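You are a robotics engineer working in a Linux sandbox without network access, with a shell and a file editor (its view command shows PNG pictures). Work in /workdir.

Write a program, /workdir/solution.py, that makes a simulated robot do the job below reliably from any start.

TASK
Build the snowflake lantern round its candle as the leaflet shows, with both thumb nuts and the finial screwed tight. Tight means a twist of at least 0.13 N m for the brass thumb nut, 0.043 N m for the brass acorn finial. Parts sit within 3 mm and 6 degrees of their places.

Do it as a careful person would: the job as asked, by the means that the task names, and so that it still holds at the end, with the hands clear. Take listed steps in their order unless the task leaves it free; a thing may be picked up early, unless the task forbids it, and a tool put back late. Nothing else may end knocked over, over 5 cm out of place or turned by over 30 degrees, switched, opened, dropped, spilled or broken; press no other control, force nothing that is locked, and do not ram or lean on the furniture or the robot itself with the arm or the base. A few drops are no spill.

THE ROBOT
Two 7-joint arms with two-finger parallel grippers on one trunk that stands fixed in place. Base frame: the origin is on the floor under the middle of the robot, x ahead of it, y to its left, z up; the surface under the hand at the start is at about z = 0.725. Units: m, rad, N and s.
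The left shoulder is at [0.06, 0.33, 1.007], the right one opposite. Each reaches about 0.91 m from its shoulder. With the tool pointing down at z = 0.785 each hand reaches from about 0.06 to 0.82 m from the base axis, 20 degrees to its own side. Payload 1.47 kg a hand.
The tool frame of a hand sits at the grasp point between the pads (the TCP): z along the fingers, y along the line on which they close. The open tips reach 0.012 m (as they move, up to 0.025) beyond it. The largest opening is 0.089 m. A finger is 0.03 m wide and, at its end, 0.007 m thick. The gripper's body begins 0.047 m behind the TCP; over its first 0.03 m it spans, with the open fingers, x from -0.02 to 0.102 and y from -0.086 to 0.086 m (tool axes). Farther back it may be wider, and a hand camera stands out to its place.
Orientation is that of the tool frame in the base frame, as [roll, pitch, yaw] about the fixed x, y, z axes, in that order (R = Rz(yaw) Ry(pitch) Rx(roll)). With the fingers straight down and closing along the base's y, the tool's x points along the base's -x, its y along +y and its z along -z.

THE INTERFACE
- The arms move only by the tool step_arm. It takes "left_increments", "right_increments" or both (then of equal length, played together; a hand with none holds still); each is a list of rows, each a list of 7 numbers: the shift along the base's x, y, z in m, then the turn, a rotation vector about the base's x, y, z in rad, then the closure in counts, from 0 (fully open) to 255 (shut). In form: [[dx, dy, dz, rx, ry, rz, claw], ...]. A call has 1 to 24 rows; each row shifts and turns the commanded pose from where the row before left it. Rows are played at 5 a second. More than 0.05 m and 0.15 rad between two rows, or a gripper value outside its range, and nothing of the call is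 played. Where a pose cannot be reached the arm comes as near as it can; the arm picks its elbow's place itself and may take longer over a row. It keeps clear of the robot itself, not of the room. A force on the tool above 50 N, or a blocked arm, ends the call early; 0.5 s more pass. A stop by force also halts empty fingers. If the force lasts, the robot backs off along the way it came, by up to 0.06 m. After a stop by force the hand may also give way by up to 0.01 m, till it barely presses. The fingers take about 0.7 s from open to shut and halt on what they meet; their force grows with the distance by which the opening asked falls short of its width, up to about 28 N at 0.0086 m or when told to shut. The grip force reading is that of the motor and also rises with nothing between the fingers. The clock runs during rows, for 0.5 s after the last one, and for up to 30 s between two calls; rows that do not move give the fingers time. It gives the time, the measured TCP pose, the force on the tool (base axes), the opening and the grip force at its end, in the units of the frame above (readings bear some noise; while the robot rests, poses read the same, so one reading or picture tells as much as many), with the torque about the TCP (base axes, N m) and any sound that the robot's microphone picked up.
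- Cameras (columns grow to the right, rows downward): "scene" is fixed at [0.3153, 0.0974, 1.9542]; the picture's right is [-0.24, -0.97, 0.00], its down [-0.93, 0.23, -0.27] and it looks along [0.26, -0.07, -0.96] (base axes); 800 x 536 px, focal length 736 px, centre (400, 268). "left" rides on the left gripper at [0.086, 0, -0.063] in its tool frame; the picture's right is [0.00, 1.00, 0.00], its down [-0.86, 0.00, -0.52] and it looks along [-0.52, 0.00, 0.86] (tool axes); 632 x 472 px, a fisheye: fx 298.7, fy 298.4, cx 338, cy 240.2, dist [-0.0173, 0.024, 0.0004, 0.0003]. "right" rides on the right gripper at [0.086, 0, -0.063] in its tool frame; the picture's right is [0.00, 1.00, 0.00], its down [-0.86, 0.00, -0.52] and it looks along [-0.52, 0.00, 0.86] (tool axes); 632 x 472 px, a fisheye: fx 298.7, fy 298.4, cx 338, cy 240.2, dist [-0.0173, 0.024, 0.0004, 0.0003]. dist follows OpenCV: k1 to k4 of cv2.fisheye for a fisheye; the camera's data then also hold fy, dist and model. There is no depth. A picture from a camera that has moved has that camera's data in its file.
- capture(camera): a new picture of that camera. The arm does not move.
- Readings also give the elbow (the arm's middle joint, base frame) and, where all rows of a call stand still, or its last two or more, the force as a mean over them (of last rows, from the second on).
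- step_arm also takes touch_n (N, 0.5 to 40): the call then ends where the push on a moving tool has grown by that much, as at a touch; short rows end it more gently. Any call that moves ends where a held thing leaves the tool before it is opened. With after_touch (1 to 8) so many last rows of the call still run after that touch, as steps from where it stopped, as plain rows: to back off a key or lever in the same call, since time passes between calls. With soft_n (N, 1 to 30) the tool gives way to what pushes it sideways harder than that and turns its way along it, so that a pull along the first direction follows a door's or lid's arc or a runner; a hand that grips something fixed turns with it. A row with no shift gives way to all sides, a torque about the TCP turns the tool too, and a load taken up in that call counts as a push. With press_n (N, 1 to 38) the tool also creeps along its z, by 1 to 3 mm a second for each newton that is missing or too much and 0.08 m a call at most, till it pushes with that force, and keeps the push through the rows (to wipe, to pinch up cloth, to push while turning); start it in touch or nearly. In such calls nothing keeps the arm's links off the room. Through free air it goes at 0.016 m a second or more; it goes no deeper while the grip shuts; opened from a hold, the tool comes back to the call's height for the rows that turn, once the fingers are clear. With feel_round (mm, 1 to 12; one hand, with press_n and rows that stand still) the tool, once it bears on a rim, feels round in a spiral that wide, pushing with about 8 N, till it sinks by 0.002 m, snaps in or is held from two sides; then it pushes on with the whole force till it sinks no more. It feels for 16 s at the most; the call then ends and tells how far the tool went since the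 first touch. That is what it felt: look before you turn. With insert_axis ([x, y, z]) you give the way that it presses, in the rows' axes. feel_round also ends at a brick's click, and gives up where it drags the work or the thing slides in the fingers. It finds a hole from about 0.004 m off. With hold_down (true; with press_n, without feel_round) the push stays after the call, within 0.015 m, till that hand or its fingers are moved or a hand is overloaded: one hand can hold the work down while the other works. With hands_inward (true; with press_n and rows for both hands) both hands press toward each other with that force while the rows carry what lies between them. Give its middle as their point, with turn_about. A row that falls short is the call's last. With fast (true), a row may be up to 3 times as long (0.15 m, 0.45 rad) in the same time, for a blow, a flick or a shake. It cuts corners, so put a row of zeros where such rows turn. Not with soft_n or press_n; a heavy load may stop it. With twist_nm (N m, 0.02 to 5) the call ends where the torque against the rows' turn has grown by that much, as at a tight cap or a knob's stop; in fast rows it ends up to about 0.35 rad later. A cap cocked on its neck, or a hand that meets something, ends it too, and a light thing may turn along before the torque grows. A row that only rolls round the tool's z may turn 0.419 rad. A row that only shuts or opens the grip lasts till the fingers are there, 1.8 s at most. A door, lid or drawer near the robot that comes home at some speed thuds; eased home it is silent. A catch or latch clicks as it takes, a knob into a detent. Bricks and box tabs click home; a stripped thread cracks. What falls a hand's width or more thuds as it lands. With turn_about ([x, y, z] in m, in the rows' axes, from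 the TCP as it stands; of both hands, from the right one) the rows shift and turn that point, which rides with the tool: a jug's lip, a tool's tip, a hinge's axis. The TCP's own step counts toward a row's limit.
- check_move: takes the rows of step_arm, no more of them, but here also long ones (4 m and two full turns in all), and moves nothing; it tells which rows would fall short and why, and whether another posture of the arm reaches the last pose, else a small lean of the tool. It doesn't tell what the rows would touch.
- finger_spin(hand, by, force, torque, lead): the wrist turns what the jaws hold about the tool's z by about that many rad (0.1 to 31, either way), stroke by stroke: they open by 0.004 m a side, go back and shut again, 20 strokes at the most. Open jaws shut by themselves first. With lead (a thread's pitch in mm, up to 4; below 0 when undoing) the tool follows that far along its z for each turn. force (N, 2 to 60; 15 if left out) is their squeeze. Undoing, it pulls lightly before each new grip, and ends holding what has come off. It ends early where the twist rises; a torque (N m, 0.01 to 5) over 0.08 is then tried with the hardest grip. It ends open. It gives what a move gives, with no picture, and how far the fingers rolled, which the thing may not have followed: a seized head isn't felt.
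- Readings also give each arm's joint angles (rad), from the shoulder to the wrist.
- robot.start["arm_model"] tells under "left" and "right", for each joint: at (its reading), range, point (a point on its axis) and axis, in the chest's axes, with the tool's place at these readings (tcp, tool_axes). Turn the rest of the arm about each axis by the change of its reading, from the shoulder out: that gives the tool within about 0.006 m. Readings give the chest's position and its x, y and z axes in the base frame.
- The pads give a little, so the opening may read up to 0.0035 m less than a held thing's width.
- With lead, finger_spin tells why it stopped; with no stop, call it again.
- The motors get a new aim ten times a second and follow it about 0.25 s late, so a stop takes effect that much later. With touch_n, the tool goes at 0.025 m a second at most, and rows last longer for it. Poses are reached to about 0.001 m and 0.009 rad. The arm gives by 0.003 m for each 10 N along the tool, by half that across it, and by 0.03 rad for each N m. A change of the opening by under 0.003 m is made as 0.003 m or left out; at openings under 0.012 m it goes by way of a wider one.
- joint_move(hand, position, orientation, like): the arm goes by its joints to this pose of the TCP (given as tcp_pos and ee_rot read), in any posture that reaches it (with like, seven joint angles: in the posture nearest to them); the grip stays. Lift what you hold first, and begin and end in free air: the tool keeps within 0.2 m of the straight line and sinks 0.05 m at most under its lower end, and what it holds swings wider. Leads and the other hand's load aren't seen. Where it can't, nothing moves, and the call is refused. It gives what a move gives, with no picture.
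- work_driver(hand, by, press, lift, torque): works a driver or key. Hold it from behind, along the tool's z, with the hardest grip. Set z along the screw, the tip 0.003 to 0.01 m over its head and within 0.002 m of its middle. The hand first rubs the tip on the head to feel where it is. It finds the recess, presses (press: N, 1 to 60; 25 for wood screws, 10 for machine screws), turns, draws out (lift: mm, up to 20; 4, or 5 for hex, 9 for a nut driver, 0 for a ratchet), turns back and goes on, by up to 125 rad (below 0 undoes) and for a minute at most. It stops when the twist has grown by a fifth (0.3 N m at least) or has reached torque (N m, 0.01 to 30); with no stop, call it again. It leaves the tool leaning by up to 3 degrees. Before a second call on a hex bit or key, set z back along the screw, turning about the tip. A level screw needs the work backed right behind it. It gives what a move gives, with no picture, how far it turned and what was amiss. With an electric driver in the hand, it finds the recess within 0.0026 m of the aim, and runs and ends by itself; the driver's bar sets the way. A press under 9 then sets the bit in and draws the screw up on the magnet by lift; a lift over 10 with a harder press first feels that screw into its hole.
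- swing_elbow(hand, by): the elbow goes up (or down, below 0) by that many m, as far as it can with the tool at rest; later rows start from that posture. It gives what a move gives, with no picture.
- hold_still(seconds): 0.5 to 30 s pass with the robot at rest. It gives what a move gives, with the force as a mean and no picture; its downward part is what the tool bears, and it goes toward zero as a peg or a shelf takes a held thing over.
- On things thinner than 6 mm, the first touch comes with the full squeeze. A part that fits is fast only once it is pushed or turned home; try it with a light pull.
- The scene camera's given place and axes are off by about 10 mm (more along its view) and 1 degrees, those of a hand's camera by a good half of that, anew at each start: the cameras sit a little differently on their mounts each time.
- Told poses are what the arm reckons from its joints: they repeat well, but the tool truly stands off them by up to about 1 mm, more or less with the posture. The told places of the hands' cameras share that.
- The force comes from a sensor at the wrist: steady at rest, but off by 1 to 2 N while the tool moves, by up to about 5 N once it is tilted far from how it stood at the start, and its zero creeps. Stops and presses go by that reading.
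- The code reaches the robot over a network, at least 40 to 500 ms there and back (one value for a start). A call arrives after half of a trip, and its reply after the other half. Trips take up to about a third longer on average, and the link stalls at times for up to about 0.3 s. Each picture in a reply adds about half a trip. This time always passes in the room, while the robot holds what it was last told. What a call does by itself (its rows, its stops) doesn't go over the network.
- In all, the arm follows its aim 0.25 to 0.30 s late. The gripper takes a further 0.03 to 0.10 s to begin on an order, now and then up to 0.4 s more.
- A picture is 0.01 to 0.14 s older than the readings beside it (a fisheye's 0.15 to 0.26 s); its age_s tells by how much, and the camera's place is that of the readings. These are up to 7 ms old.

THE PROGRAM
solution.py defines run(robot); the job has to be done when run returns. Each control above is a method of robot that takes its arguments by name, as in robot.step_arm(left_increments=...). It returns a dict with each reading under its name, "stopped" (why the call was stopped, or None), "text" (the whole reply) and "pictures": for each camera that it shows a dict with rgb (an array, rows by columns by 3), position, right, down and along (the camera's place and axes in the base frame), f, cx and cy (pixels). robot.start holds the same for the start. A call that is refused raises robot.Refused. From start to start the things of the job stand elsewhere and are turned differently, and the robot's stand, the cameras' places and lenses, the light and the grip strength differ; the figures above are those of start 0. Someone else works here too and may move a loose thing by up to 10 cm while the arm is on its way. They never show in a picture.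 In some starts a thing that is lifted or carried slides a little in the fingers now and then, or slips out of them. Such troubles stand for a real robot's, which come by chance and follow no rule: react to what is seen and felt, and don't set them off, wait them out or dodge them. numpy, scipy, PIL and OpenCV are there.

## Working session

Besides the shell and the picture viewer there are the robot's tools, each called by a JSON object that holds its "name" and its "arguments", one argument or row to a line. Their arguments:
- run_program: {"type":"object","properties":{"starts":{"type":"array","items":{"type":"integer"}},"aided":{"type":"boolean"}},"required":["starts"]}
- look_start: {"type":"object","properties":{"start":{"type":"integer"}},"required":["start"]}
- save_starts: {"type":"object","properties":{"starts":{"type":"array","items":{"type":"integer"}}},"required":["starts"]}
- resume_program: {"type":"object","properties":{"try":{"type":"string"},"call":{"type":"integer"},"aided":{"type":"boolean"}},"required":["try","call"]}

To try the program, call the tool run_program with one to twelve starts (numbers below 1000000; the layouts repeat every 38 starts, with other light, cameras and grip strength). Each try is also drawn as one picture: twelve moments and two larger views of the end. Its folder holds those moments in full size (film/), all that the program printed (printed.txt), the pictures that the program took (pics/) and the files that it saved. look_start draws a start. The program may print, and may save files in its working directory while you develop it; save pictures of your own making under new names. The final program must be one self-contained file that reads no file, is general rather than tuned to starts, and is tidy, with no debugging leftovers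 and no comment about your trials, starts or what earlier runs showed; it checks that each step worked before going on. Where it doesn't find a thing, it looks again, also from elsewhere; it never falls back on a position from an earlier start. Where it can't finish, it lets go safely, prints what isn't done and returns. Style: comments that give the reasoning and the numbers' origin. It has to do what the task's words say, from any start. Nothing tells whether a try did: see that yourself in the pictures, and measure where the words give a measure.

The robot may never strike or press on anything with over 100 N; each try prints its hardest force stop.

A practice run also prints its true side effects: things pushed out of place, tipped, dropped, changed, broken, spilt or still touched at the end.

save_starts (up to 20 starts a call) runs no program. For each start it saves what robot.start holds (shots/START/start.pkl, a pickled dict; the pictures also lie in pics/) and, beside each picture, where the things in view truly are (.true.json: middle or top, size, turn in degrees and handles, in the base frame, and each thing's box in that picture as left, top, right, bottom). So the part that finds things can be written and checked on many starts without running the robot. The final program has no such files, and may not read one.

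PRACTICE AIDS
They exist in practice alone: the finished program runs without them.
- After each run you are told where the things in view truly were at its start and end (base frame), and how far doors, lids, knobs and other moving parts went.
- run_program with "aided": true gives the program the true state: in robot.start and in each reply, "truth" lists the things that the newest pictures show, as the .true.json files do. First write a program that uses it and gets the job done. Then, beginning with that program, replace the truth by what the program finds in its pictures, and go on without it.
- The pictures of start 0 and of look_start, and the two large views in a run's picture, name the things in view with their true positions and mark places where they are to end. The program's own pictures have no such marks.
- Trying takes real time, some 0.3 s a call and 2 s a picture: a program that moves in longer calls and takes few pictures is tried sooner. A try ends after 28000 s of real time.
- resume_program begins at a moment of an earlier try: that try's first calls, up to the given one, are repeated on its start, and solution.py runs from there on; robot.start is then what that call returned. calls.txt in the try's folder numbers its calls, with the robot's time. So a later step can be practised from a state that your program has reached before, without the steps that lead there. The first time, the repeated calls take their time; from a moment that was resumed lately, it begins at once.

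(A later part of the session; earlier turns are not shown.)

```bash
cd /workdir; ls; wc -l src/*.py; cat src/80_job.py
```

```text
dev
pics
runs
shots
solution.py
src
start0
view
   159 src/10_geom.py
   156 src/20_parts.py
   105 src/30_kin.py
   216 src/40_vision.py
   213 src/45_find.py
   157 src/50_arm.py
   185 src/60_plan.py
   342 src/65_grips.py
   177 src/70_watch.py
   412 src/80_job.py
  2122 total
# ---------------------------------------------------------------- the job

# Twists to screw to: 1.5 and 2.5 times what counts as tight, since the wrist's reading scatters by 0.02 N m;
# and what is enough where the pads slip before that.
TWIST = {NUT: (0.2, 0.16), FINIAL: (0.11, 0.085)}
# Where a part that misses its seat comes to rest, over that seat, and by how much it may miss, in mm.
LEDGE = {CANDLE: (7, 1.5), PANE: (150, 1), RIM: (24, 1.2), ROOF: (8.1, 1.4)}
SEATED = 2.5 * MM   # a part that stands less high than this over its seat is in it
PATIENCE = 12       # setbacks with one part before the job is given up
# The spots at which a part is tried, in steps of what it may miss by: round its seat, or along it.
ABOUT = [r * heading(2 * np.pi * k / n) for r, n in ((0, 2), (1, 6), (2, 10)) for k in range(n)]
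ALONG = [k * heading(way) for k in range(12) for way in (0, np.pi)][1:]


class Job(Watcher):
    def __init__(self, robot):
        super().__init__(robot)
        self.troubles = Setback, robot.Refused, ValueError   # the last where a picture leaves a fit unsolvable
        self.prepared = False
        self.screwing = None   # the arm, the part and the tool's pose at the top of its thread, till that is tight

    def take(self, arm, thing, grip):
        """Take a thing by a planned grip. False if a look shows that the plan no longer fits."""
        target, hold = thing.base or thing, inv(thing.T) @ grip   # a pane is found by its holder
        out, failed, askew = way_out(thing, grip), thing.failed_grips, thing.askew
        thing.failed_grips = failed + [grip]   # so it stays if a setback ends this call
        self.use(arm)
        arm.open(opening_for(thing, grip))
        # The first look is from higher up, where there is room for it, since the thing may have been moved.
        first = self.raised(arm, shifted(grip, out), grip[2, 3] + out[2] + 0.03)
        roomy = self.effort(arm, first, 0 * UP, arm.opening, [thing]) < np.inf
        self.travel(arm, first if roomy else shifted(grip, out))
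        for near in (False, True):
            if near:
                self.mind_arm(arm, thing.T @ hold)
                arm.move(shifted(thing.T @ hold, out), 20 * MM)
            if self.see(arm, target) > 0.015:
                thing.failed_grips = failed
                return False
        grip = thing.T @ hold
        arm.settle(shifted(grip, out))
        if not arm.move(grip, 5 * MM, touch_n=4) and np.linalg.norm((arm.at - grip)[:3, 3]) > 2.5 * MM:
            target.lost = True
            raise Setback(f'the fingers met something on their way to the {thing.name}')
        arm.close()
        least = min(thing.kind.width, thing.kind.height) if skewed(thing, grip) else thing.kind.width
        spare = min(4 * MM, least / 2)
        if not least - spare < arm.opening < width_for(thing, grip) + spare:
            target.lost = True
            raise Setback(f'the fingers did not close on the {thing.name} as they should')
        arm.hold(thing, arm.at @ gripped(thing, arm.at))
        thing.failed_grips, thing.fell = [], False
        if thing.kind is not FRAME:
            arm.shift(out, 10 * MM)
            if askew:
                self.back_away(arm)
        return True

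    def let_go(self, arm, out):
        arm.open(arm.opening + 0.014)
        arm.shift(out, 20 * MM)

    def put_down(self, arm, put):
        """Set the held thing on the table, with the tool as in put."""
        thing, out = arm.held, -HOVER * put[:3, 2]
        self.travel(arm, shifted(put, out))
        view = arm.look()
        self.see_in_hand(arm, view)
        self.notice(view)
        T = put @ arm.grasp
        if self.gap(apply(T, thing.kind.skin), [thing]).min() < 0.01:
            raise Setback(f'the spot for the {thing.name} is no longer free')
        self.mind_arm(arm, put)
        over = np.r_[apply(T, thing.kind.shape.points), apply(put, hand_skin(thing.kind.width))][:, 2].min() - TABLE
        if arm.move(shifted(put, (7 * MM - over) * UP), 5 * MM, touch_n=4):
            arm.lower(0.016)
        if not arm.stopped:
            raise Setback(f'the {thing.name} did not come to rest on the table')
        swung = apply(thing.T, thing.kind.shape.points)[:, 2].min() > TABLE + 0.012   # it touches far too soon
        arm.open(arm.opening + 0.014)
        thing.put(resting(thing.kind, thing.T))
        arm.shift(out, 20 * MM)
        if swung:
            thing.drop()
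            raise Setback(f'the {thing.name} had swung round in the fingers')

    def drag_frame(self):
        """Where the job can't be done as things stand, draw the frame nearer by one of its posts."""
        for _ in range(8):
            way = None if self.rehearse() else self.plan_drag()
            if not way:
                return
            arm, grip, shift, blockers, swept = way
            if blockers:
                arm, grip, put = self.put_aside(blockers[0], swept)
                if self.take(arm, blockers[0], grip):
                    self.put_down(arm, put)
            elif self.take(arm, self.frame, grip):
                arm.shift(2 * MM * UP)   # this takes most of its weight off the table
                if not arm.shift(shift, 5 * MM, touch_n=12):
                    raise Setback('the frame caught on something')
                arm.lower(5 * MM)
                self.let_go(arm, 0.08 * UP)
                self.frame.put(upright(*self.frame.T[:2, 3], TABLE, yaw_of(self.frame.T)))

    def fetch(self, thing):
        """Gives the arm that holds a thing so that it can go to its seat."""
        for _ in range(8):
            if thing not in self.others():
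                raise Setback(f'the {thing.name} has not been found')
            way = self.plan(thing) or self.inspect(thing.base or thing) and self.plan(thing)
            if not way:
                (thing.base or thing).lost, thing.failed_grips = True, []
                for arm in self.arms:
                    arm.barred = []
                raise Setback(f'no way to bring the {thing.name} to its place')
            arm, grip, put = way
            if self.take(arm, thing, grip):
                if put is None:
                    return arm
                self.put_down(arm, put)
        raise Setback(f'the {thing.name} could not be taken')

    def bring(self, arm):
        """Carry the held part over a seat, till a look shows the lantern where it was thought to be. Gives the seat."""
        thing = arm.held
        self.use(arm)
        for _ in range(4):
            ways = self.seatings(arm, thing, arm.grasp, reach=3 * MM)   # things may stand farther off than planned
            if not ways:
                break
            _, T, seat = ways[0]
            T = shifted(T, self.headroom(thing.kind, seat) * UP)
            if thing.kind is RIM:   # it would hide the frame, so that is looked at from a step aside
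                aside = 0.13 * unit((T @ arm.grasp - T)[:3, 3] * [1, 1, 0])
                self.travel(arm, self.raised(arm, shifted(T, aside), 0.98))
            else:
                self.travel(arm, T)
            if self.see_lantern(arm) < 8 * MM:
                if thing.kind is RIM:
                    self.travel(arm, T)
                    self.see_in_hand(arm, arm.look())
                return self.seats(FINIAL)[0] if thing.kind is FINIAL else seat
        raise Setback(f'the {thing.name} could not be brought over its seat')

    def hover(self, arm, place, height):
        """Hold the part's foot exactly over a pose. False if it meets something on the way."""
        T = max(tool_poses(arm.held.kind, place, arm.grasp), key=lambda T: np.trace(T[:3, :3] @ arm.at[:3, :3].T))
        if not arm.held.kind.turns and tilt_of(T) < .035:   # a tilt of under 2 degrees does no harm
            T = tool(T[:3, 3], yaw_and_lean(T)[0])
            T = shifted(T, (place - T @ arm.grasp)[:3, 3])
        T = shifted(T, height * UP)
        if np.linalg.norm((T - arm.at)[:3, 3]) > 3 * MM and not arm.move(T, 5 * MM, touch_n=4):
            return False
        arm.settle(T, arm.grasp[:3, 3])
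        return True

    def feel_top(self, arm, thing, place):
        """Let go of a part and touch it with shut fingers. Gives how much higher its top is than it should be."""
        def excess():
            tips = apply(arm.at, [(x, 0, finger_reach(0.)) for x in (-0.014, 0.014)])
            return tips[:, 2].min() - place[2, 3] - thing.kind.height

        self.let_go(arm, (0.02 - excess()) * UP)
        arm.close()
        arm.lower(excess() + 4 * MM)
        found = excess()
        arm.shift(0.015 * UP, 10 * MM)
        return found

    def true_up(self, arm):
        """No picture shows whether a pane has swung in the fingers. It is stood on the holder beside a free slot,
        where it rights itself as they loosen."""
        pane, rise = arm.held, 0.04 * UP
        with suppress(Setback):   # it may also have slid, and hang between the studs
            arm.shift(0.025 * UP, 10 * MM)
        spots = [slot @ pose((0, 0.01, HOLDER.height - SLOT_FLOOR)) for slot in self.free_slots()]
        for _, T, spot in by_effort((self.effort(arm, T, rise, 0.02, [pane]), T, spot)
                                    for spot in spots for T in tool_poses(PANE, spot, arm.grasp))[:1]:
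            self.travel(arm, shifted(T, rise))
            if self.see(arm, self.holder) < 5 * MM and arm.lower(0.05):
                arm.claw, arm.held = claw_for(0.02), None
                for _ in range(2):   # down at once, before a pane that is held by its very top can topple
                    arm.move(T, 5 * MM, touch_n=4)
                arm.close()
                arm.hold(pane, spot)
                arm.shift(rise, 10 * MM)

    def set_in(self, arm, place, ledge, step):
        """Lower the candle, a pane, the rim or the roof into its place. Only a part that has found its recess, grooves,
        studs or window gets down to the seat's height; one that lands higher is tried a little to the side."""
        thing, clear = arm.held, ledge + 5 * MM
        # A pane's grooves are wide; it is its length that only just fits.
        for offset in ALONG if thing.kind is PANE else ABOUT:
            if self.hover(arm, place @ pose(step * offset), clear):
                # Slowly past the ledge (for a pane the studs' tops, then the posts'), faster on, slowly at the end.
                if not arm.lower(clear - ledge + (29 if thing.kind is PANE else 4) * MM):
                    way = (thing.T - place)[2, 3] - 4 * MM
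                    if way < 4 * MM or not arm.lower(way, 4 * MM, 8):
                        arm.lower(9 * MM)
            height = (thing.T - place)[2, 3]
            if abs(height) < (ledge / 2 if thing.kind is CANDLE else SEATED):   # half way into its cup is enough
                return
            # A pane may be down all the same, having slid: it is 28 mm deep in the fingers, or 35 where they lean.
            if thing.kind is PANE and height < min(0.035, ledge / 2):
                hold = inv(shifted(place, height * UP)) @ arm.at
                height = self.feel_top(arm, thing, place)
                if height < SEATED:
                    return
                arm.open(opening_for(thing, arm.at))
                arm.move(shifted(place, height * UP) @ hold, 5 * MM, touch_n=4)
                arm.close()
                arm.hold(thing, shifted(place, height * UP))
            clear = max(clear, height + 4 * MM)
            arm.shift((clear - height) * UP, 5 * MM)
            self.see_in_hand(arm, arm.look())
        if thing.kind is PANE:
            self.true_up(arm)
        raise Setback(f'the {thing.name} does not go into its seat')

    def set_on_stud(self, arm, seat):
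        """A nut or the finial has found its stud when it has dropped to the start of the thread, or when a light pull
        lifts more than the part itself. A nut that is upside down takes no hold, and slides on to the rim."""
        def height():
            return (thing.T - self.frame.T @ seat)[2, 3]

        thing, slid = arm.held, 0
        # For a nut the robot feels round; that would tip the loose roof, so the finial is tried spot after spot.
        for offset in np.zeros((5, 3)) if thing.kind is NUT else ABOUT:
            if self.hover(arm, self.frame.T @ seat @ pose(1.6 * MM * offset), 15 * MM):   # studs are 11 or 12 mm high
                weight = arm.weigh()
                if arm.lower(15 * MM):   # a push lets the hole's chamfer work, and tells a seat from a mere rub
                    arm.rest(8, press_n=5)
                if thing.kind is NUT and height() > THREAD + SEATED:
                    arm.rest(8, press_n=5, feel_round=3)
                if abs(height() - THREAD) < SEATED:
                    return
                slid += height() < SEATED
                arm.shift(4 * MM * UP, 2 * MM, touch_n=4)
                if arm.weigh() > weight + 1 and arm.lower(9 * MM):   # the roof alone weighs 2 N
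                    return
            arm.shift(max(15 * MM - height(), 0) * UP, 5 * MM)
            if thing.kind is NUT and slid == 2:
                arm.hold(thing, turned_over(NUT, thing.T))
                raise Setback(f'the {thing.name} is upside down')
            self.see_lantern(arm)
        raise Setback(f'the {thing.name} does not find its stud')

    def screw(self):
        """Turn a part down its thread of six turns (38 rad) at 1 mm each, till the twist has risen. It is gripped
        anew, since the wrist has to turn about the stud itself."""
        arm, thing, top = self.screwing
        astray = np.linalg.norm((thing.T - top)[:2, 3]) > 3 * MM   # the search for the stud has moved the lantern
        for _ in range(10):
            if astray or np.linalg.norm((arm.at - top)[:3, 3]) > 0.015:   # or a setback has come between
                if arm.at[2, 3] < top[2, 3] + 0.015:
                    arm.shift(0.04 * UP, 20 * MM)
                arm.open(thing.kind.width + 8 * MM)
                self.use(arm)
                self.travel(arm, shifted(top, 0.04 * UP))
                self.see(arm, self.frame)
                top[:2, 3] = thing.T[:2, 3]
                arm.settle(shifted(top, 0.04 * UP))
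            arm.wind_back()
            sunk, slipping = min(thing.rolled / (2 * np.pi) * MM, THREAD), thing.rolled > 43
            arm.settle(tool(top[:3, 3] - sunk * UP, yaw_and_lean(arm.at)[0]))
            went, tight = arm.spin(by=8 if slipping else min(15, 45 - thing.rolled), lead=.1 if slipping else 1.,
                                   torque=TWIST[thing.kind][slipping])
            thing.rolled += went
            if not thing.rolled and 'nothing' in str(arm.stopped):
                self.screwing = None
                thing.drop()
                raise Setback(f'the {thing.name} has fallen off its stud')
            astray = arm.stopped and not tight or np.linalg.norm((arm.at - top)[:2, 3]) > 4 * MM
            early = tight and thing.rolled < 33 and went < 1.5   # it is fast sooner than it should be
            if tight and thing.rolled >= 33 or early and self.feel_top(arm, thing, thing.T) < SEATED:
                self.screwing = None
                return arm.shift(0.05 * UP, 20 * MM)
            if early:
                break
        raise Failure(f'the {thing.name} is on its stud, but does not screw down tight')

    def build_in(self, thing):
        arm = next((arm for arm in self.arms if arm.held is thing), None) or self.fetch(thing)
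        seat = self.bring(arm)
        if thing.kind in TWIST:
            self.set_on_stud(arm, seat)
            # To screw it, the finger tips go down the part to 3.5 mm over its foot.
            height = (self.frame.T @ seat)[2, 3] + THREAD + 3.5 * MM + finger_reach(thing.kind.width)
            self.screwing = arm, thing, tool([*apply(thing.T, 4 * MM * UP)[:2], height], yaw_and_lean(arm.at)[0])
        else:
            self.set_in(arm, self.frame.T @ seat, *np.array(LEDGE[thing.kind]) * MM)
        if arm.held:
            arm.open(arm.opening + (8 * MM if self.screwing else 0.014))
        thing.put(self.frame.T @ seat, self.frame)
        if thing.kind is RIM:
            self.frame.kind = CAGE
        if self.screwing:
            self.screw()
        else:
            arm.shift((0.1 if thing.kind is CANDLE else 0.05) * UP, 20 * MM)

    def free_slots(self):
        return [self.holder.T @ pose((0, y, SLOT_FLOOR)) for y in SLOTS
                if all(abs(pane.local[1, 3] - y) > 0.01 for pane in self.things if pane.base is self.holder)]

    def put_back(self, arm):
        """Empty the hand: a pane goes into a free slot of the holder, anything else to a free spot."""
        thing, kind = arm.held, arm.held.kind
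        self.use(arm)
        if kind is PANE:
            ledge = HOLDER.height - SLOT_FLOOR
            for _, T, slot in by_effort((self.effort(arm, T, 2 * ledge * UP, kind.width, [thing]), T, slot)
                                        for slot in self.free_slots() for T in tool_poses(kind, slot, arm.grasp)):
                self.travel(arm, shifted(T, 2 * ledge * UP))
                self.set_in(arm, slot, ledge, 1 * MM)
                self.let_go(arm, HOVER * UP)
                return thing.put(slot, self.holder)
        else:
            way = setting(thing, arm.grasp, True) or setting(thing, arm.grasp, False)
            for spot in self.free_spots(thing) if way else []:
                for put in self.puttings(arm, thing, way[1], spot):
                    return self.put_down(arm, put)
        raise Setback(f'there is no place to put the {thing.name} down')

    def feel_for(self, pane):
        """A pane is too clear to be looked for. But one that slips out over its slot or its seat falls into that.
        In a seat its top is felt; in a slot it may lean, and the next grip will tell."""
        arm = min(self.arms, key=lambda arm: np.linalg.norm(arm.at[:3, 3] - pane.middle))
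        places = [(slot, self.holder) for slot in self.free_slots()]
        for place, base in places + [(self.frame.T @ seat, self.frame) for seat in self.seats(PANE)]:
            if np.linalg.norm((place - pane.T)[:2, 3]) < 0.02:
                place = nearest_turn(PANE, place, pane.T)
                if base is self.frame:
                    self.travel(arm, shifted(place @ inv(arm.grasp), 0.05 * UP))
                if base is self.holder or abs(self.feel_top(arm, pane, place)) < SEATED:
                    pane.lost = pane.fell = False
                    return pane.put(place, base)
        raise Failure('a pane has fallen over, and is too wide to be picked up flat')

    def draw_back(self):
        """Bring both hands into free air, wherever a setback has left them."""
        for arm in self.arms:
            if arm.held is self.frame:
                arm.lower(5 * MM)
                arm.held, self.frame.lost = None, True
            if not arm.held and arm.claw == 255:
                arm.open(arm.opening + 0.014)
            self.back_away(arm)

    def work(self):
        """The job, from the start or from where a setback has left it."""
        self.draw_back()
        for thing in self.things:
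            if thing.kind is PANE and thing.fell:
                self.feel_for(thing)
        if any(thing.lost for thing in self.loose()):
            self.survey()
        for arm in self.arms:   # a part is taken anew, but a pane is kept: its slot is harder to hit than its seat
            if arm.held and not (arm.held.kind is PANE and self.seatings(arm, arm.held, arm.grasp, reach=3 * MM)):
                self.put_back(arm)
        if self.frame.lost:
            raise Setback('the frame has not been found')
        if not self.prepared:
            self.drag_frame()
            self.learn_cameras()
            self.prepared = True
        if self.screwing:
            self.screw()
        while thing := self.arms[0].held or self.arms[1].held or self.next_part():
            self.build_in(thing)

    def wind_up(self):
        """Leave the hands empty and clear of the work, and tell what is not done."""
        for arm in 3 * self.arms:
            with suppress(*self.troubles):
                self.draw_back()
                if arm.held:
                    self.put_back(arm)
        for arm in self.arms:
            with suppress(*self.troubles):
                if arm.held:   # for want of a better place, it is set on whatever is below
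                    arm.lower(arm.at[2, 3] - TABLE, 5 * MM, 5)
                    self.let_go(arm, HOVER * UP)
            with suppress(*self.troubles):
                self.park(arm)
        left = [thing.name for kind in ORDER for thing in self.things
                if thing.kind is kind and thing not in self.built()]
        if self.screwing:
            print('Not screwed tight:', self.screwing[1].name)
        if left:
            print('Not built in:', ', '.join(left))
        elif not self.screwing:
            print('All parts are in.')

    def run(self):
        setbacks = Counter()
        while setbacks[len(self.built())] < PATIENCE:
            try:
                self.work()
                break
            except self.troubles as trouble:
                print('Setback:', trouble)
                setbacks[len(self.built())] += 1
            except Failure as trouble:
                print('Not done:', trouble)
                break
        self.wind_up()


def run(robot):
    Job(robot).run()
```

```bash
cd /workdir; cat src/50_arm.py src/60_plan.py
```

```text
# ---------------------------------------------------------------- one arm

class Setback(Exception):
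    """Something did not go as planned; the step may be tried again."""


class Failure(Exception):
    """Something went wrong that another try won't mend."""


def claw_for(opening):
    """The closure that gives an opening, from readings of the empty gripper."""
    return float(np.interp(opening / MM, [0, 8.1, 18.7, 25.5, 32.8, 36.9, 54.1, 88.9],
                           [255, 230, 200, 180, 160, 150, 100, 0]))


class Arm:
    def __init__(self, robot, side):
        self.robot, self.side = robot, side
        self.kin = Kinematics(robot.start['arm_model'][side], np.array(robot.start['chest position']))
        self.mount, self.balance = MOUNT, np.ones(3)
        self.held, self.grasp = None, None   # the thing in the fingers and its pose in the tool's frame
        self.barred = []   # poses to which it has found no way; plans keep off them
        self.read(robot.start)
        self.claw = claw_for(self.opening)

    def read(self, reply):
        position, angles, self.joints, self.force, self.torque = (
            np.array(reply[f'{self.side}_{key}'])
            for key in ('tcp_pos', 'ee_rot', 'joint angles', 'ft_force', 'wrist_torque'))
        self.at = pose(position, Rotation.from_euler('xyz', angles).as_matrix())
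        self.opening, self.stopped = reply[f'{self.side}_opening'], reply['stopped']
        if self.held:
            self.held.put(self.at @ self.grasp)

    def rows(self, poses):
        return [[*map(float, b[:3, 3] - a[:3, 3]), *map(float, rotvec(b[:3, :3] @ a[:3, :3].T)), self.claw]
                for a, b in zip([self.at] + poses, poses)]

    def step(self, rows, **options):
        reply = self.robot.step_arm(**{self.side + '_increments': rows}, **options)
        self.read(reply)
        # The pads give by up to 3.5 mm; a pane is thinner than that, but reads its own width.
        if self.held and self.opening < max(self.held.kind.width - 8 * MM, 1.5 * MM):
            thing, self.held = self.held, None
            thing.drop()
            raise Setback(f'the {thing.name} slipped out of the fingers')
        return reply

    def rest(self, rows=3, **options):
        return self.step([[0.] * 6 + [self.claw]] * rows, **options)

    def weigh(self):
        """What the hand bears, in N over the sensor's zero. At rest this repeats to 0.3 N."""
        return -self.rest().get(self.side + '_mean force', self.force)[2]

    def play(self, poses, **options):
        """Go through the poses. True if the arm got there, False if a stop that was asked for ended it."""
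        rows, ends = self.rows(poses + poses[-1:]), poses + poses[-1:]   # the last row lets the arm settle
        for first in range(0, len(rows), 24):
            self.step(rows[first:first + 24], **options)
            if self.stopped and options:
                return False
            miss = inv(self.at) @ ends[min(first + 24, len(rows)) - 1]
            if self.stopped or np.linalg.norm(miss[:3, 3]) > 8 * MM or np.linalg.norm(rotvec(miss)) > .06:
                self.barred.append(poses[-1])
                trouble = f'the {self.side} arm did not get to the end of its path: {self.stopped or "it fell short"}'
                if not self.stopped:   # it may be pushing on something; after a stop it backs off by itself
                    self.step(self.rows([self.at @ pose(-np.clip(1.5 * miss[:3, 3], -0.025, 0.025))]))
                raise Setback(trouble)
        return True

    def move(self, T, step=MAX_SHIFT, **options):
        path = between(self.at, T, shift=step)
        if all(self.kin.follow(q, path[::-4][::-1]) is None for q in (self.joints, self.unwound())):
            raise Setback(f'a move is out of the reach of the {self.side} arm')
        return self.play(path, **options)

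    def shift(self, d, step=MAX_SHIFT, **options):
        return self.move(shifted(self.at, d), step, **options)

    def lower(self, depth, step=1 * MM, force=3):
        """Go down till something is touched; True if it was. Less than 3 N is lost in the sensor's noise."""
        return not self.shift(-depth * UP, step, touch_n=force)

    def settle(self, T, point=(0, 0, 0)):
        """Go to T and take out what the arm misses it by, judged at a point of the tool's frame."""
        self.move(T, 10 * MM)
        for _ in range(4):
            error = apply(T, point) - apply(self.at, point)
            if np.linalg.norm(error[:2]) < .35 * MM:
                return
            self.shift(error * [1, 1, 0])

    def unwound(self):
        """The joints, or where the shoulder's first and third have wound themselves up against each other (as they
        do when the upper arm passes the vertical) those of the plain posture."""
        q = self.kin.posture(self.at) if abs(self.joints[2]) > 1.2 else None
        if q is None:
            return self.joints
        return np.r_[q[:6], np.clip(self.joints[6] + wrap(q[6] - self.joints[6]), -2.95, 2.95)]

    def jump(self, T, joints):
        self.read(self.robot.joint_move(hand=self.side, position=T[:3, 3].tolist(), like=joints.tolist(),
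                                        orientation=Rotation.from_matrix(T[:3, :3]).as_euler('xyz').tolist()))

    def raise_elbow(self, tolerance=0.05):
        """From move to move the elbow wanders to one side; the plans count on it standing up."""
        posture = self.kin.posture(self.at)
        if posture is not None:
            sunk = self.kin.forward(posture)[1][3] - self.kin.forward(self.joints)[1][3]
            if np.linalg.norm(sunk) > tolerance:
                self.read(self.robot.swing_elbow(hand=self.side, by=max(0.02, 2 * float(sunk[2]))))

    def open(self, opening):
        claw, self.held = claw_for(min(opening, 0.089)), None
        if abs(claw - self.claw) > 1:
            self.claw = claw
            self.rest(2)

    def close(self):
        self.claw = 255.
        self.rest(1)
        self.rest(2)

    @property
    def load(self):
        """Points all over the held thing, in the tool's frame."""
        return apply(self.grasp, self.held.kind.skin) if self.held else np.zeros((0, 3))

    def hold(self, thing, T):
        self.held, self.grasp = thing, inv(self.at) @ T
        thing.put(T)

    def spin(self, **options):
        """Screw on what lies between the fingers. Gives how far they rolled, and whether the twist was reached."""
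        reply = self.robot.finger_spin(hand=self.side, **options)
        self.read(reply)
        self.claw = claw_for(self.opening)
        return reply['fingers rolled'], 'torque asked' in str(reply['stopped'])

    def wind_back(self):
        """Roll the open fingers back till the last joint has a whole stroke (2.9 rad) before it, and raise the elbow.
        Near that joint's end the arm makes the strokes with its shoulder, and wanders off the stud."""
        self.raise_elbow(0.03)
        angle = -1.5 - self.joints[6] * np.sign(self.kin.roll)
        steps = int(abs(angle) / MAX_TURN) + 1
        self.play([self.at @ upright(0, 0, 0, angle * (k + 1) / steps) for k in range(steps)])

    def look(self):
        return View(self.robot.capture(camera=self.side)['pictures'][self.side], self)

    def reaches(self, poses):
        """The robot's own verdict on a path, which knows how the arms and the trunk keep apart."""
        every = int(np.ceil(len(poses) / 24))
        verdict = self.robot.check_move(**{self.side + '_increments': self.rows(poses[::-every][::-1])})
        return not any('fall short' in key for key in verdict)
# ---------------------------------------------------------------- keeping clear

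class Room:
    """The things on the table, and how to get about between them."""

    def __init__(self, robot):
        self.arms = Arm(robot, 'left'), Arm(robot, 'right')
        self.things = []

    def partner(self, arm):
        return self.arms[arm is self.arms[0]]

    def others(self, *but):
        return [thing for thing in self.things if thing not in but and not (thing.base or thing).lost]

    def obstacles(self, *but):
        """A thing that a picture has failed to show may well be there still, unless it fell."""
        return [thing for thing in self.things if thing not in but and not (thing.lost and thing.fell)]

    def gap(self, points, but=(), most=0.06):
        """From each point to the nearest thing."""
        gap = np.full(len(points), most)
        for thing in self.obstacles(*but):
            size = np.hypot(thing.kind.radius, thing.kind.height / 2)
            near = np.linalg.norm(points - thing.middle, axis=1) < size + most
            if near.any():
                gap[near] = np.minimum(gap[near], thing.distance(points[near]))
        return gap

    def clearance(self, arm, poses, joints, opening, but=(), load=np.zeros((0, 3))):
        """At each pose, how far the hand, its load (points in the tool's frame) and the arm are from any thing.
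        It is 0 where the hand is too near the table."""
        hand = hand_skin(round(opening, 3))
        points = np.array([apply(T, np.r_[hand, load]) for T in poses])
        gap = self.gap(points.reshape(-1, 3), but).reshape(len(poses), -1).min(1)
        gap[(points[:, :len(hand), 2] < TABLE + np.where(hand[:, 2] > 0, 0, 10) * MM).any(1)] = 0
        return np.minimum(gap, self.elbow_room(arm, joints))

    def elbow_room(self, arm, joints):
        """In each posture, how far the forearm and the wrist are from the table, any thing, or the column of the
        other arm (some 0.15 m thick)."""
        limbs = np.concatenate([arm.kin.limbs(q) for q in joints])
        column = np.linalg.norm((limbs - self.partner(arm).kin.shoulder)[:, :2], axis=1) - 0.075
        gap = np.min([self.gap(limbs, most=2 * LIMB), limbs[:, 2] - TABLE, column], axis=0)
        return gap.reshape(len(joints), -1).min(1) - LIMB

    def mind_arm(self, arm, T):
        """Before a short way down to T: the arm may stand otherwise than planned, and come too near something."""
        def cramped(room):
            q = arm.kin.solve(T, arm.joints)
            return q is not None and self.elbow_room(arm, [q])[0] < room

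        if cramped(0.02):
            arm.raise_elbow(0.01)
        if cramped(0):
            raise Setback(f'the {arm.side} forearm has no room')

    def room_for(self, arm, poses, joints):
        """The clearance of the hand as it is now."""
        return self.clearance(arm, poses, joints, arm.opening, [arm.held], arm.load)

    def effort(self, arm, T, rise, opening, but, reserve=0., room=4 * MM):
        """How awkward it is to work at T and to come and go by the way rise: little room, a stretched arm, a
        joint near its end or a forearm turned over. Infinite where it can't be done."""
        poses, joints = [shifted(T, t * rise) for t in (1, 0, .5)], []
        if any(np.linalg.norm((P - poses[0])[:3, 3]) < 0.05 and np.linalg.norm(rotvec(inv(P) @ T)) < .3
               for P in arm.barred):
            return np.inf
        for P in poses:
            joints.append(arm.kin.posture(P))
            q = joints[-1]
            if q is None or arm.kin.slack(q) < .2 or arm.kin.stretch(q) > STRETCH - reserve or abs(q[4]) > 2.2:
                return np.inf
        gap = self.clearance(arm, poses, joints, opening, but).min()
        if gap < room:
            return np.inf
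        return (max(0, 1 - gap / 0.025) + max(0, max(map(arm.kin.stretch, joints)) - 0.62) / 0.04
                + max(0, 1 - min(map(arm.kin.slack, joints))) / 3 + max(0, abs(joints[1][4]) - 1.2))

    def raised(self, arm, T, height):
        """T at a height, drawn toward the shoulder as far as the arm's length asks."""
        T = shifted(T, max(0, height - T[2, 3]) * UP)
        inward = unit((arm.kin.shoulder - T[:3, 3]) * [1, 1, 0])
        for _ in range(30):
            q = arm.kin.posture(T)
            if q is not None and arm.kin.stretch(q) <= STRETCH:
                break
            T = shifted(T, 0.01 * inward)
        return T

    def routes(self, arm, goal):
        """Paths to a pose, with their joints: straight where it is near, else over the top of everything."""
        hangs = (arm.at[2, 3] - apply(arm.at, arm.load)[:, 2]).max(initial=0.03)
        tops = [apply(t.T, t.kind.skin)[:, 2].max() for t in self.obstacles(arm.held) if t.kind is not LEAFLET]
        safe = max([TABLE + STUD_TOP] + tops) + 0.035 + hangs
        near = np.linalg.norm((goal[:3, 3] - arm.at[:3, 3])[:2]) < 0.12 or min(goal[2, 3], arm.at[2, 3]) > safe
        turn = np.sign(wrap(yaw_and_lean(goal)[0] - yaw_and_lean(arm.at)[0])) or 1
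        # High up the arm seldom has the length or the room for a leaned hand, so it leans on the way down.
        plumb = [tool(T[:3, 3], yaw_and_lean(T)[0]) for T in (arm.at, goal)]
        a, b = (self.raised(arm, T, safe) for T in plumb)
        stops = [[]] * int(near) + [[a, b], [self.raised(arm, T, safe + 0.06) for T in plumb]]
        # Where the leaflet is in the way of a turning hand, the turn is made nearer to the robot.
        inward = 0.12 * unit((arm.kin.shoulder - (arm.at[:3, 3] + goal[:3, 3]) / 2) * [1, 1, 0])
        stops.append([a, shifted(a, inward), shifted(b, inward), b])
        # A stretched arm can't rise straight up; behind the lantern it may have to swerve as it does.
        for aside in np.outer((.35, -.35, .7, -.7), np.cross(UP, inward)):
            stops.append([self.raised(arm, shifted(T, aside), safe) for T in plumb])
        if max(tilt_of(arm.at), tilt_of(goal)) > .1:   # between tall things it has to keep its lean
            up, down = (self.raised(arm, T, safe) for T in (arm.at, goal))
            leave, come = (T @ pose(-0.06 * UP) for T in (arm.at, goal))
            stops += [[leave, a, b, come], [up, down], [up, a, b, down], [up, b], [a, down]]
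        for via in stops:
            via = [arm.at, *via, goal]
            for laps in (0, -turn, turn):   # the last joint may have to go the long way round
                legs = zip(via, via[1:], laps * (np.arange(len(via)) == len(via) // 2 - 1))
                path = [T for start, end, extra in legs if extra or abs(start - end).max() > 1e-4
                        for T in between(start, end, extra)] or [goal]
                joints = arm.kin.follow(arm.unwound(), path)
                if joints is not None and arm.kin.slack(joints[-1]) > .1:
                    yield path, joints
                    break

    def jump(self, arm, joints):
        """Go by the joints, if there is room for the hand to swing out as it does then. True if it went."""
        trail = np.linspace(arm.joints, joints, 20)
        poses = [arm.kin.forward(q)[0] for q in trail]
        gaps = self.room_for(arm, poses, trail)
        if (gaps >= np.minimum(0.035, gaps[0] + 3 * MM * np.arange(20))).all() and gaps[0] > 0.01:
            with suppress(arm.robot.Refused):
                arm.jump(poses[-1] if np.linalg.norm(poses[-1] - arm.at) > .02 else arm.at, joints)
                return True
        return False

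    def travel(self, arm, goal, again=True):
        """Go to a pose in free air."""
        if arm.unwound() is not arm.joints:   # only a move by joints unwinds the shoulder
            self.jump(arm, arm.unwound())
        arm.raise_elbow()
        routes = []
        for path, joints in self.routes(arm, goal):
            # Only near its ends need a path come close to anything.
            ends = np.min([[np.linalg.norm(T[:3, 3] - E[:3, 3]) for T in path] for E in (arm.at, goal)], 0)
            share = (self.room_for(arm, path, joints) / np.minimum(0.03, 0.004 + ends / 4)).min()
            plain = abs(joints[-1][4]) < 2.3 and abs(joints[-1][2]) < 1.2
            if share >= 1 and plain and arm.reaches(path):
                return arm.play(path)
            routes.append((min(share, 1), plain, path))
        for share, plain, path in sorted(routes, key=lambda route: -route[0]):
            if share > (.3 if again else .1) and not (share == 1 and plain) and arm.reaches(path):
                if not (arm.play(path) if share > .3 else arm.play(path, touch_n=6)):   # a narrow way is felt along
                    raise Setback(f'the {arm.side} hand touched something on its way')
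                return True
        if not again:
            arm.barred.append(goal)
            raise Setback(f'no free way for the {arm.side} arm')
        # The arm may have got into a posture that no straight way leads out of.
        for T in (arm.at, goal):
            q = arm.kin.posture(self.raised(arm, tool(T[:3, 3], yaw_and_lean(T)[0]), TABLE + 0.3))
            if q is not None and arm.kin.slack(q) > .1 and self.jump(arm, q):
                break
        return self.travel(arm, goal, again=False)

    def back_away(self, arm):
        """Draw the hand straight back, or its load straight up, till it is clear of everything."""
        for _ in range(9):
            if arm.at[2, 3] > TABLE + 0.08 and self.room_for(arm, [arm.at], [arm.joints])[0] > 0.012:
                return
            with suppress(Setback):   # at the arm's full length there may be no further way back
                arm.shift(0.02 * (UP if arm.held else -arm.at[:3, 2]), 10 * MM)

    def facing(self, arm, p, turn):
        """Fingers down at p, the camera looking outward and then turned right by so much. The last joint has its
        ends just where that turn is nil."""
        out = np.asarray(p) - arm.kin.shoulder
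        return tool(p, np.arctan2(out[1], out[0]) - turn)

    def park(self, arm):
        """To the arm's own side, out of the other one's way."""
        home = self.facing(arm, (0.36, 0.55 * np.sign(arm.kin.shoulder[1]), 1.06), np.pi / 2)
        if np.linalg.norm(arm.at[:3, 3] - home[:3, 3]) > 0.01:
            self.travel(arm, home)

    def use(self, arm):
        """One arm works at a time."""
        self.park(self.partner(arm))
```

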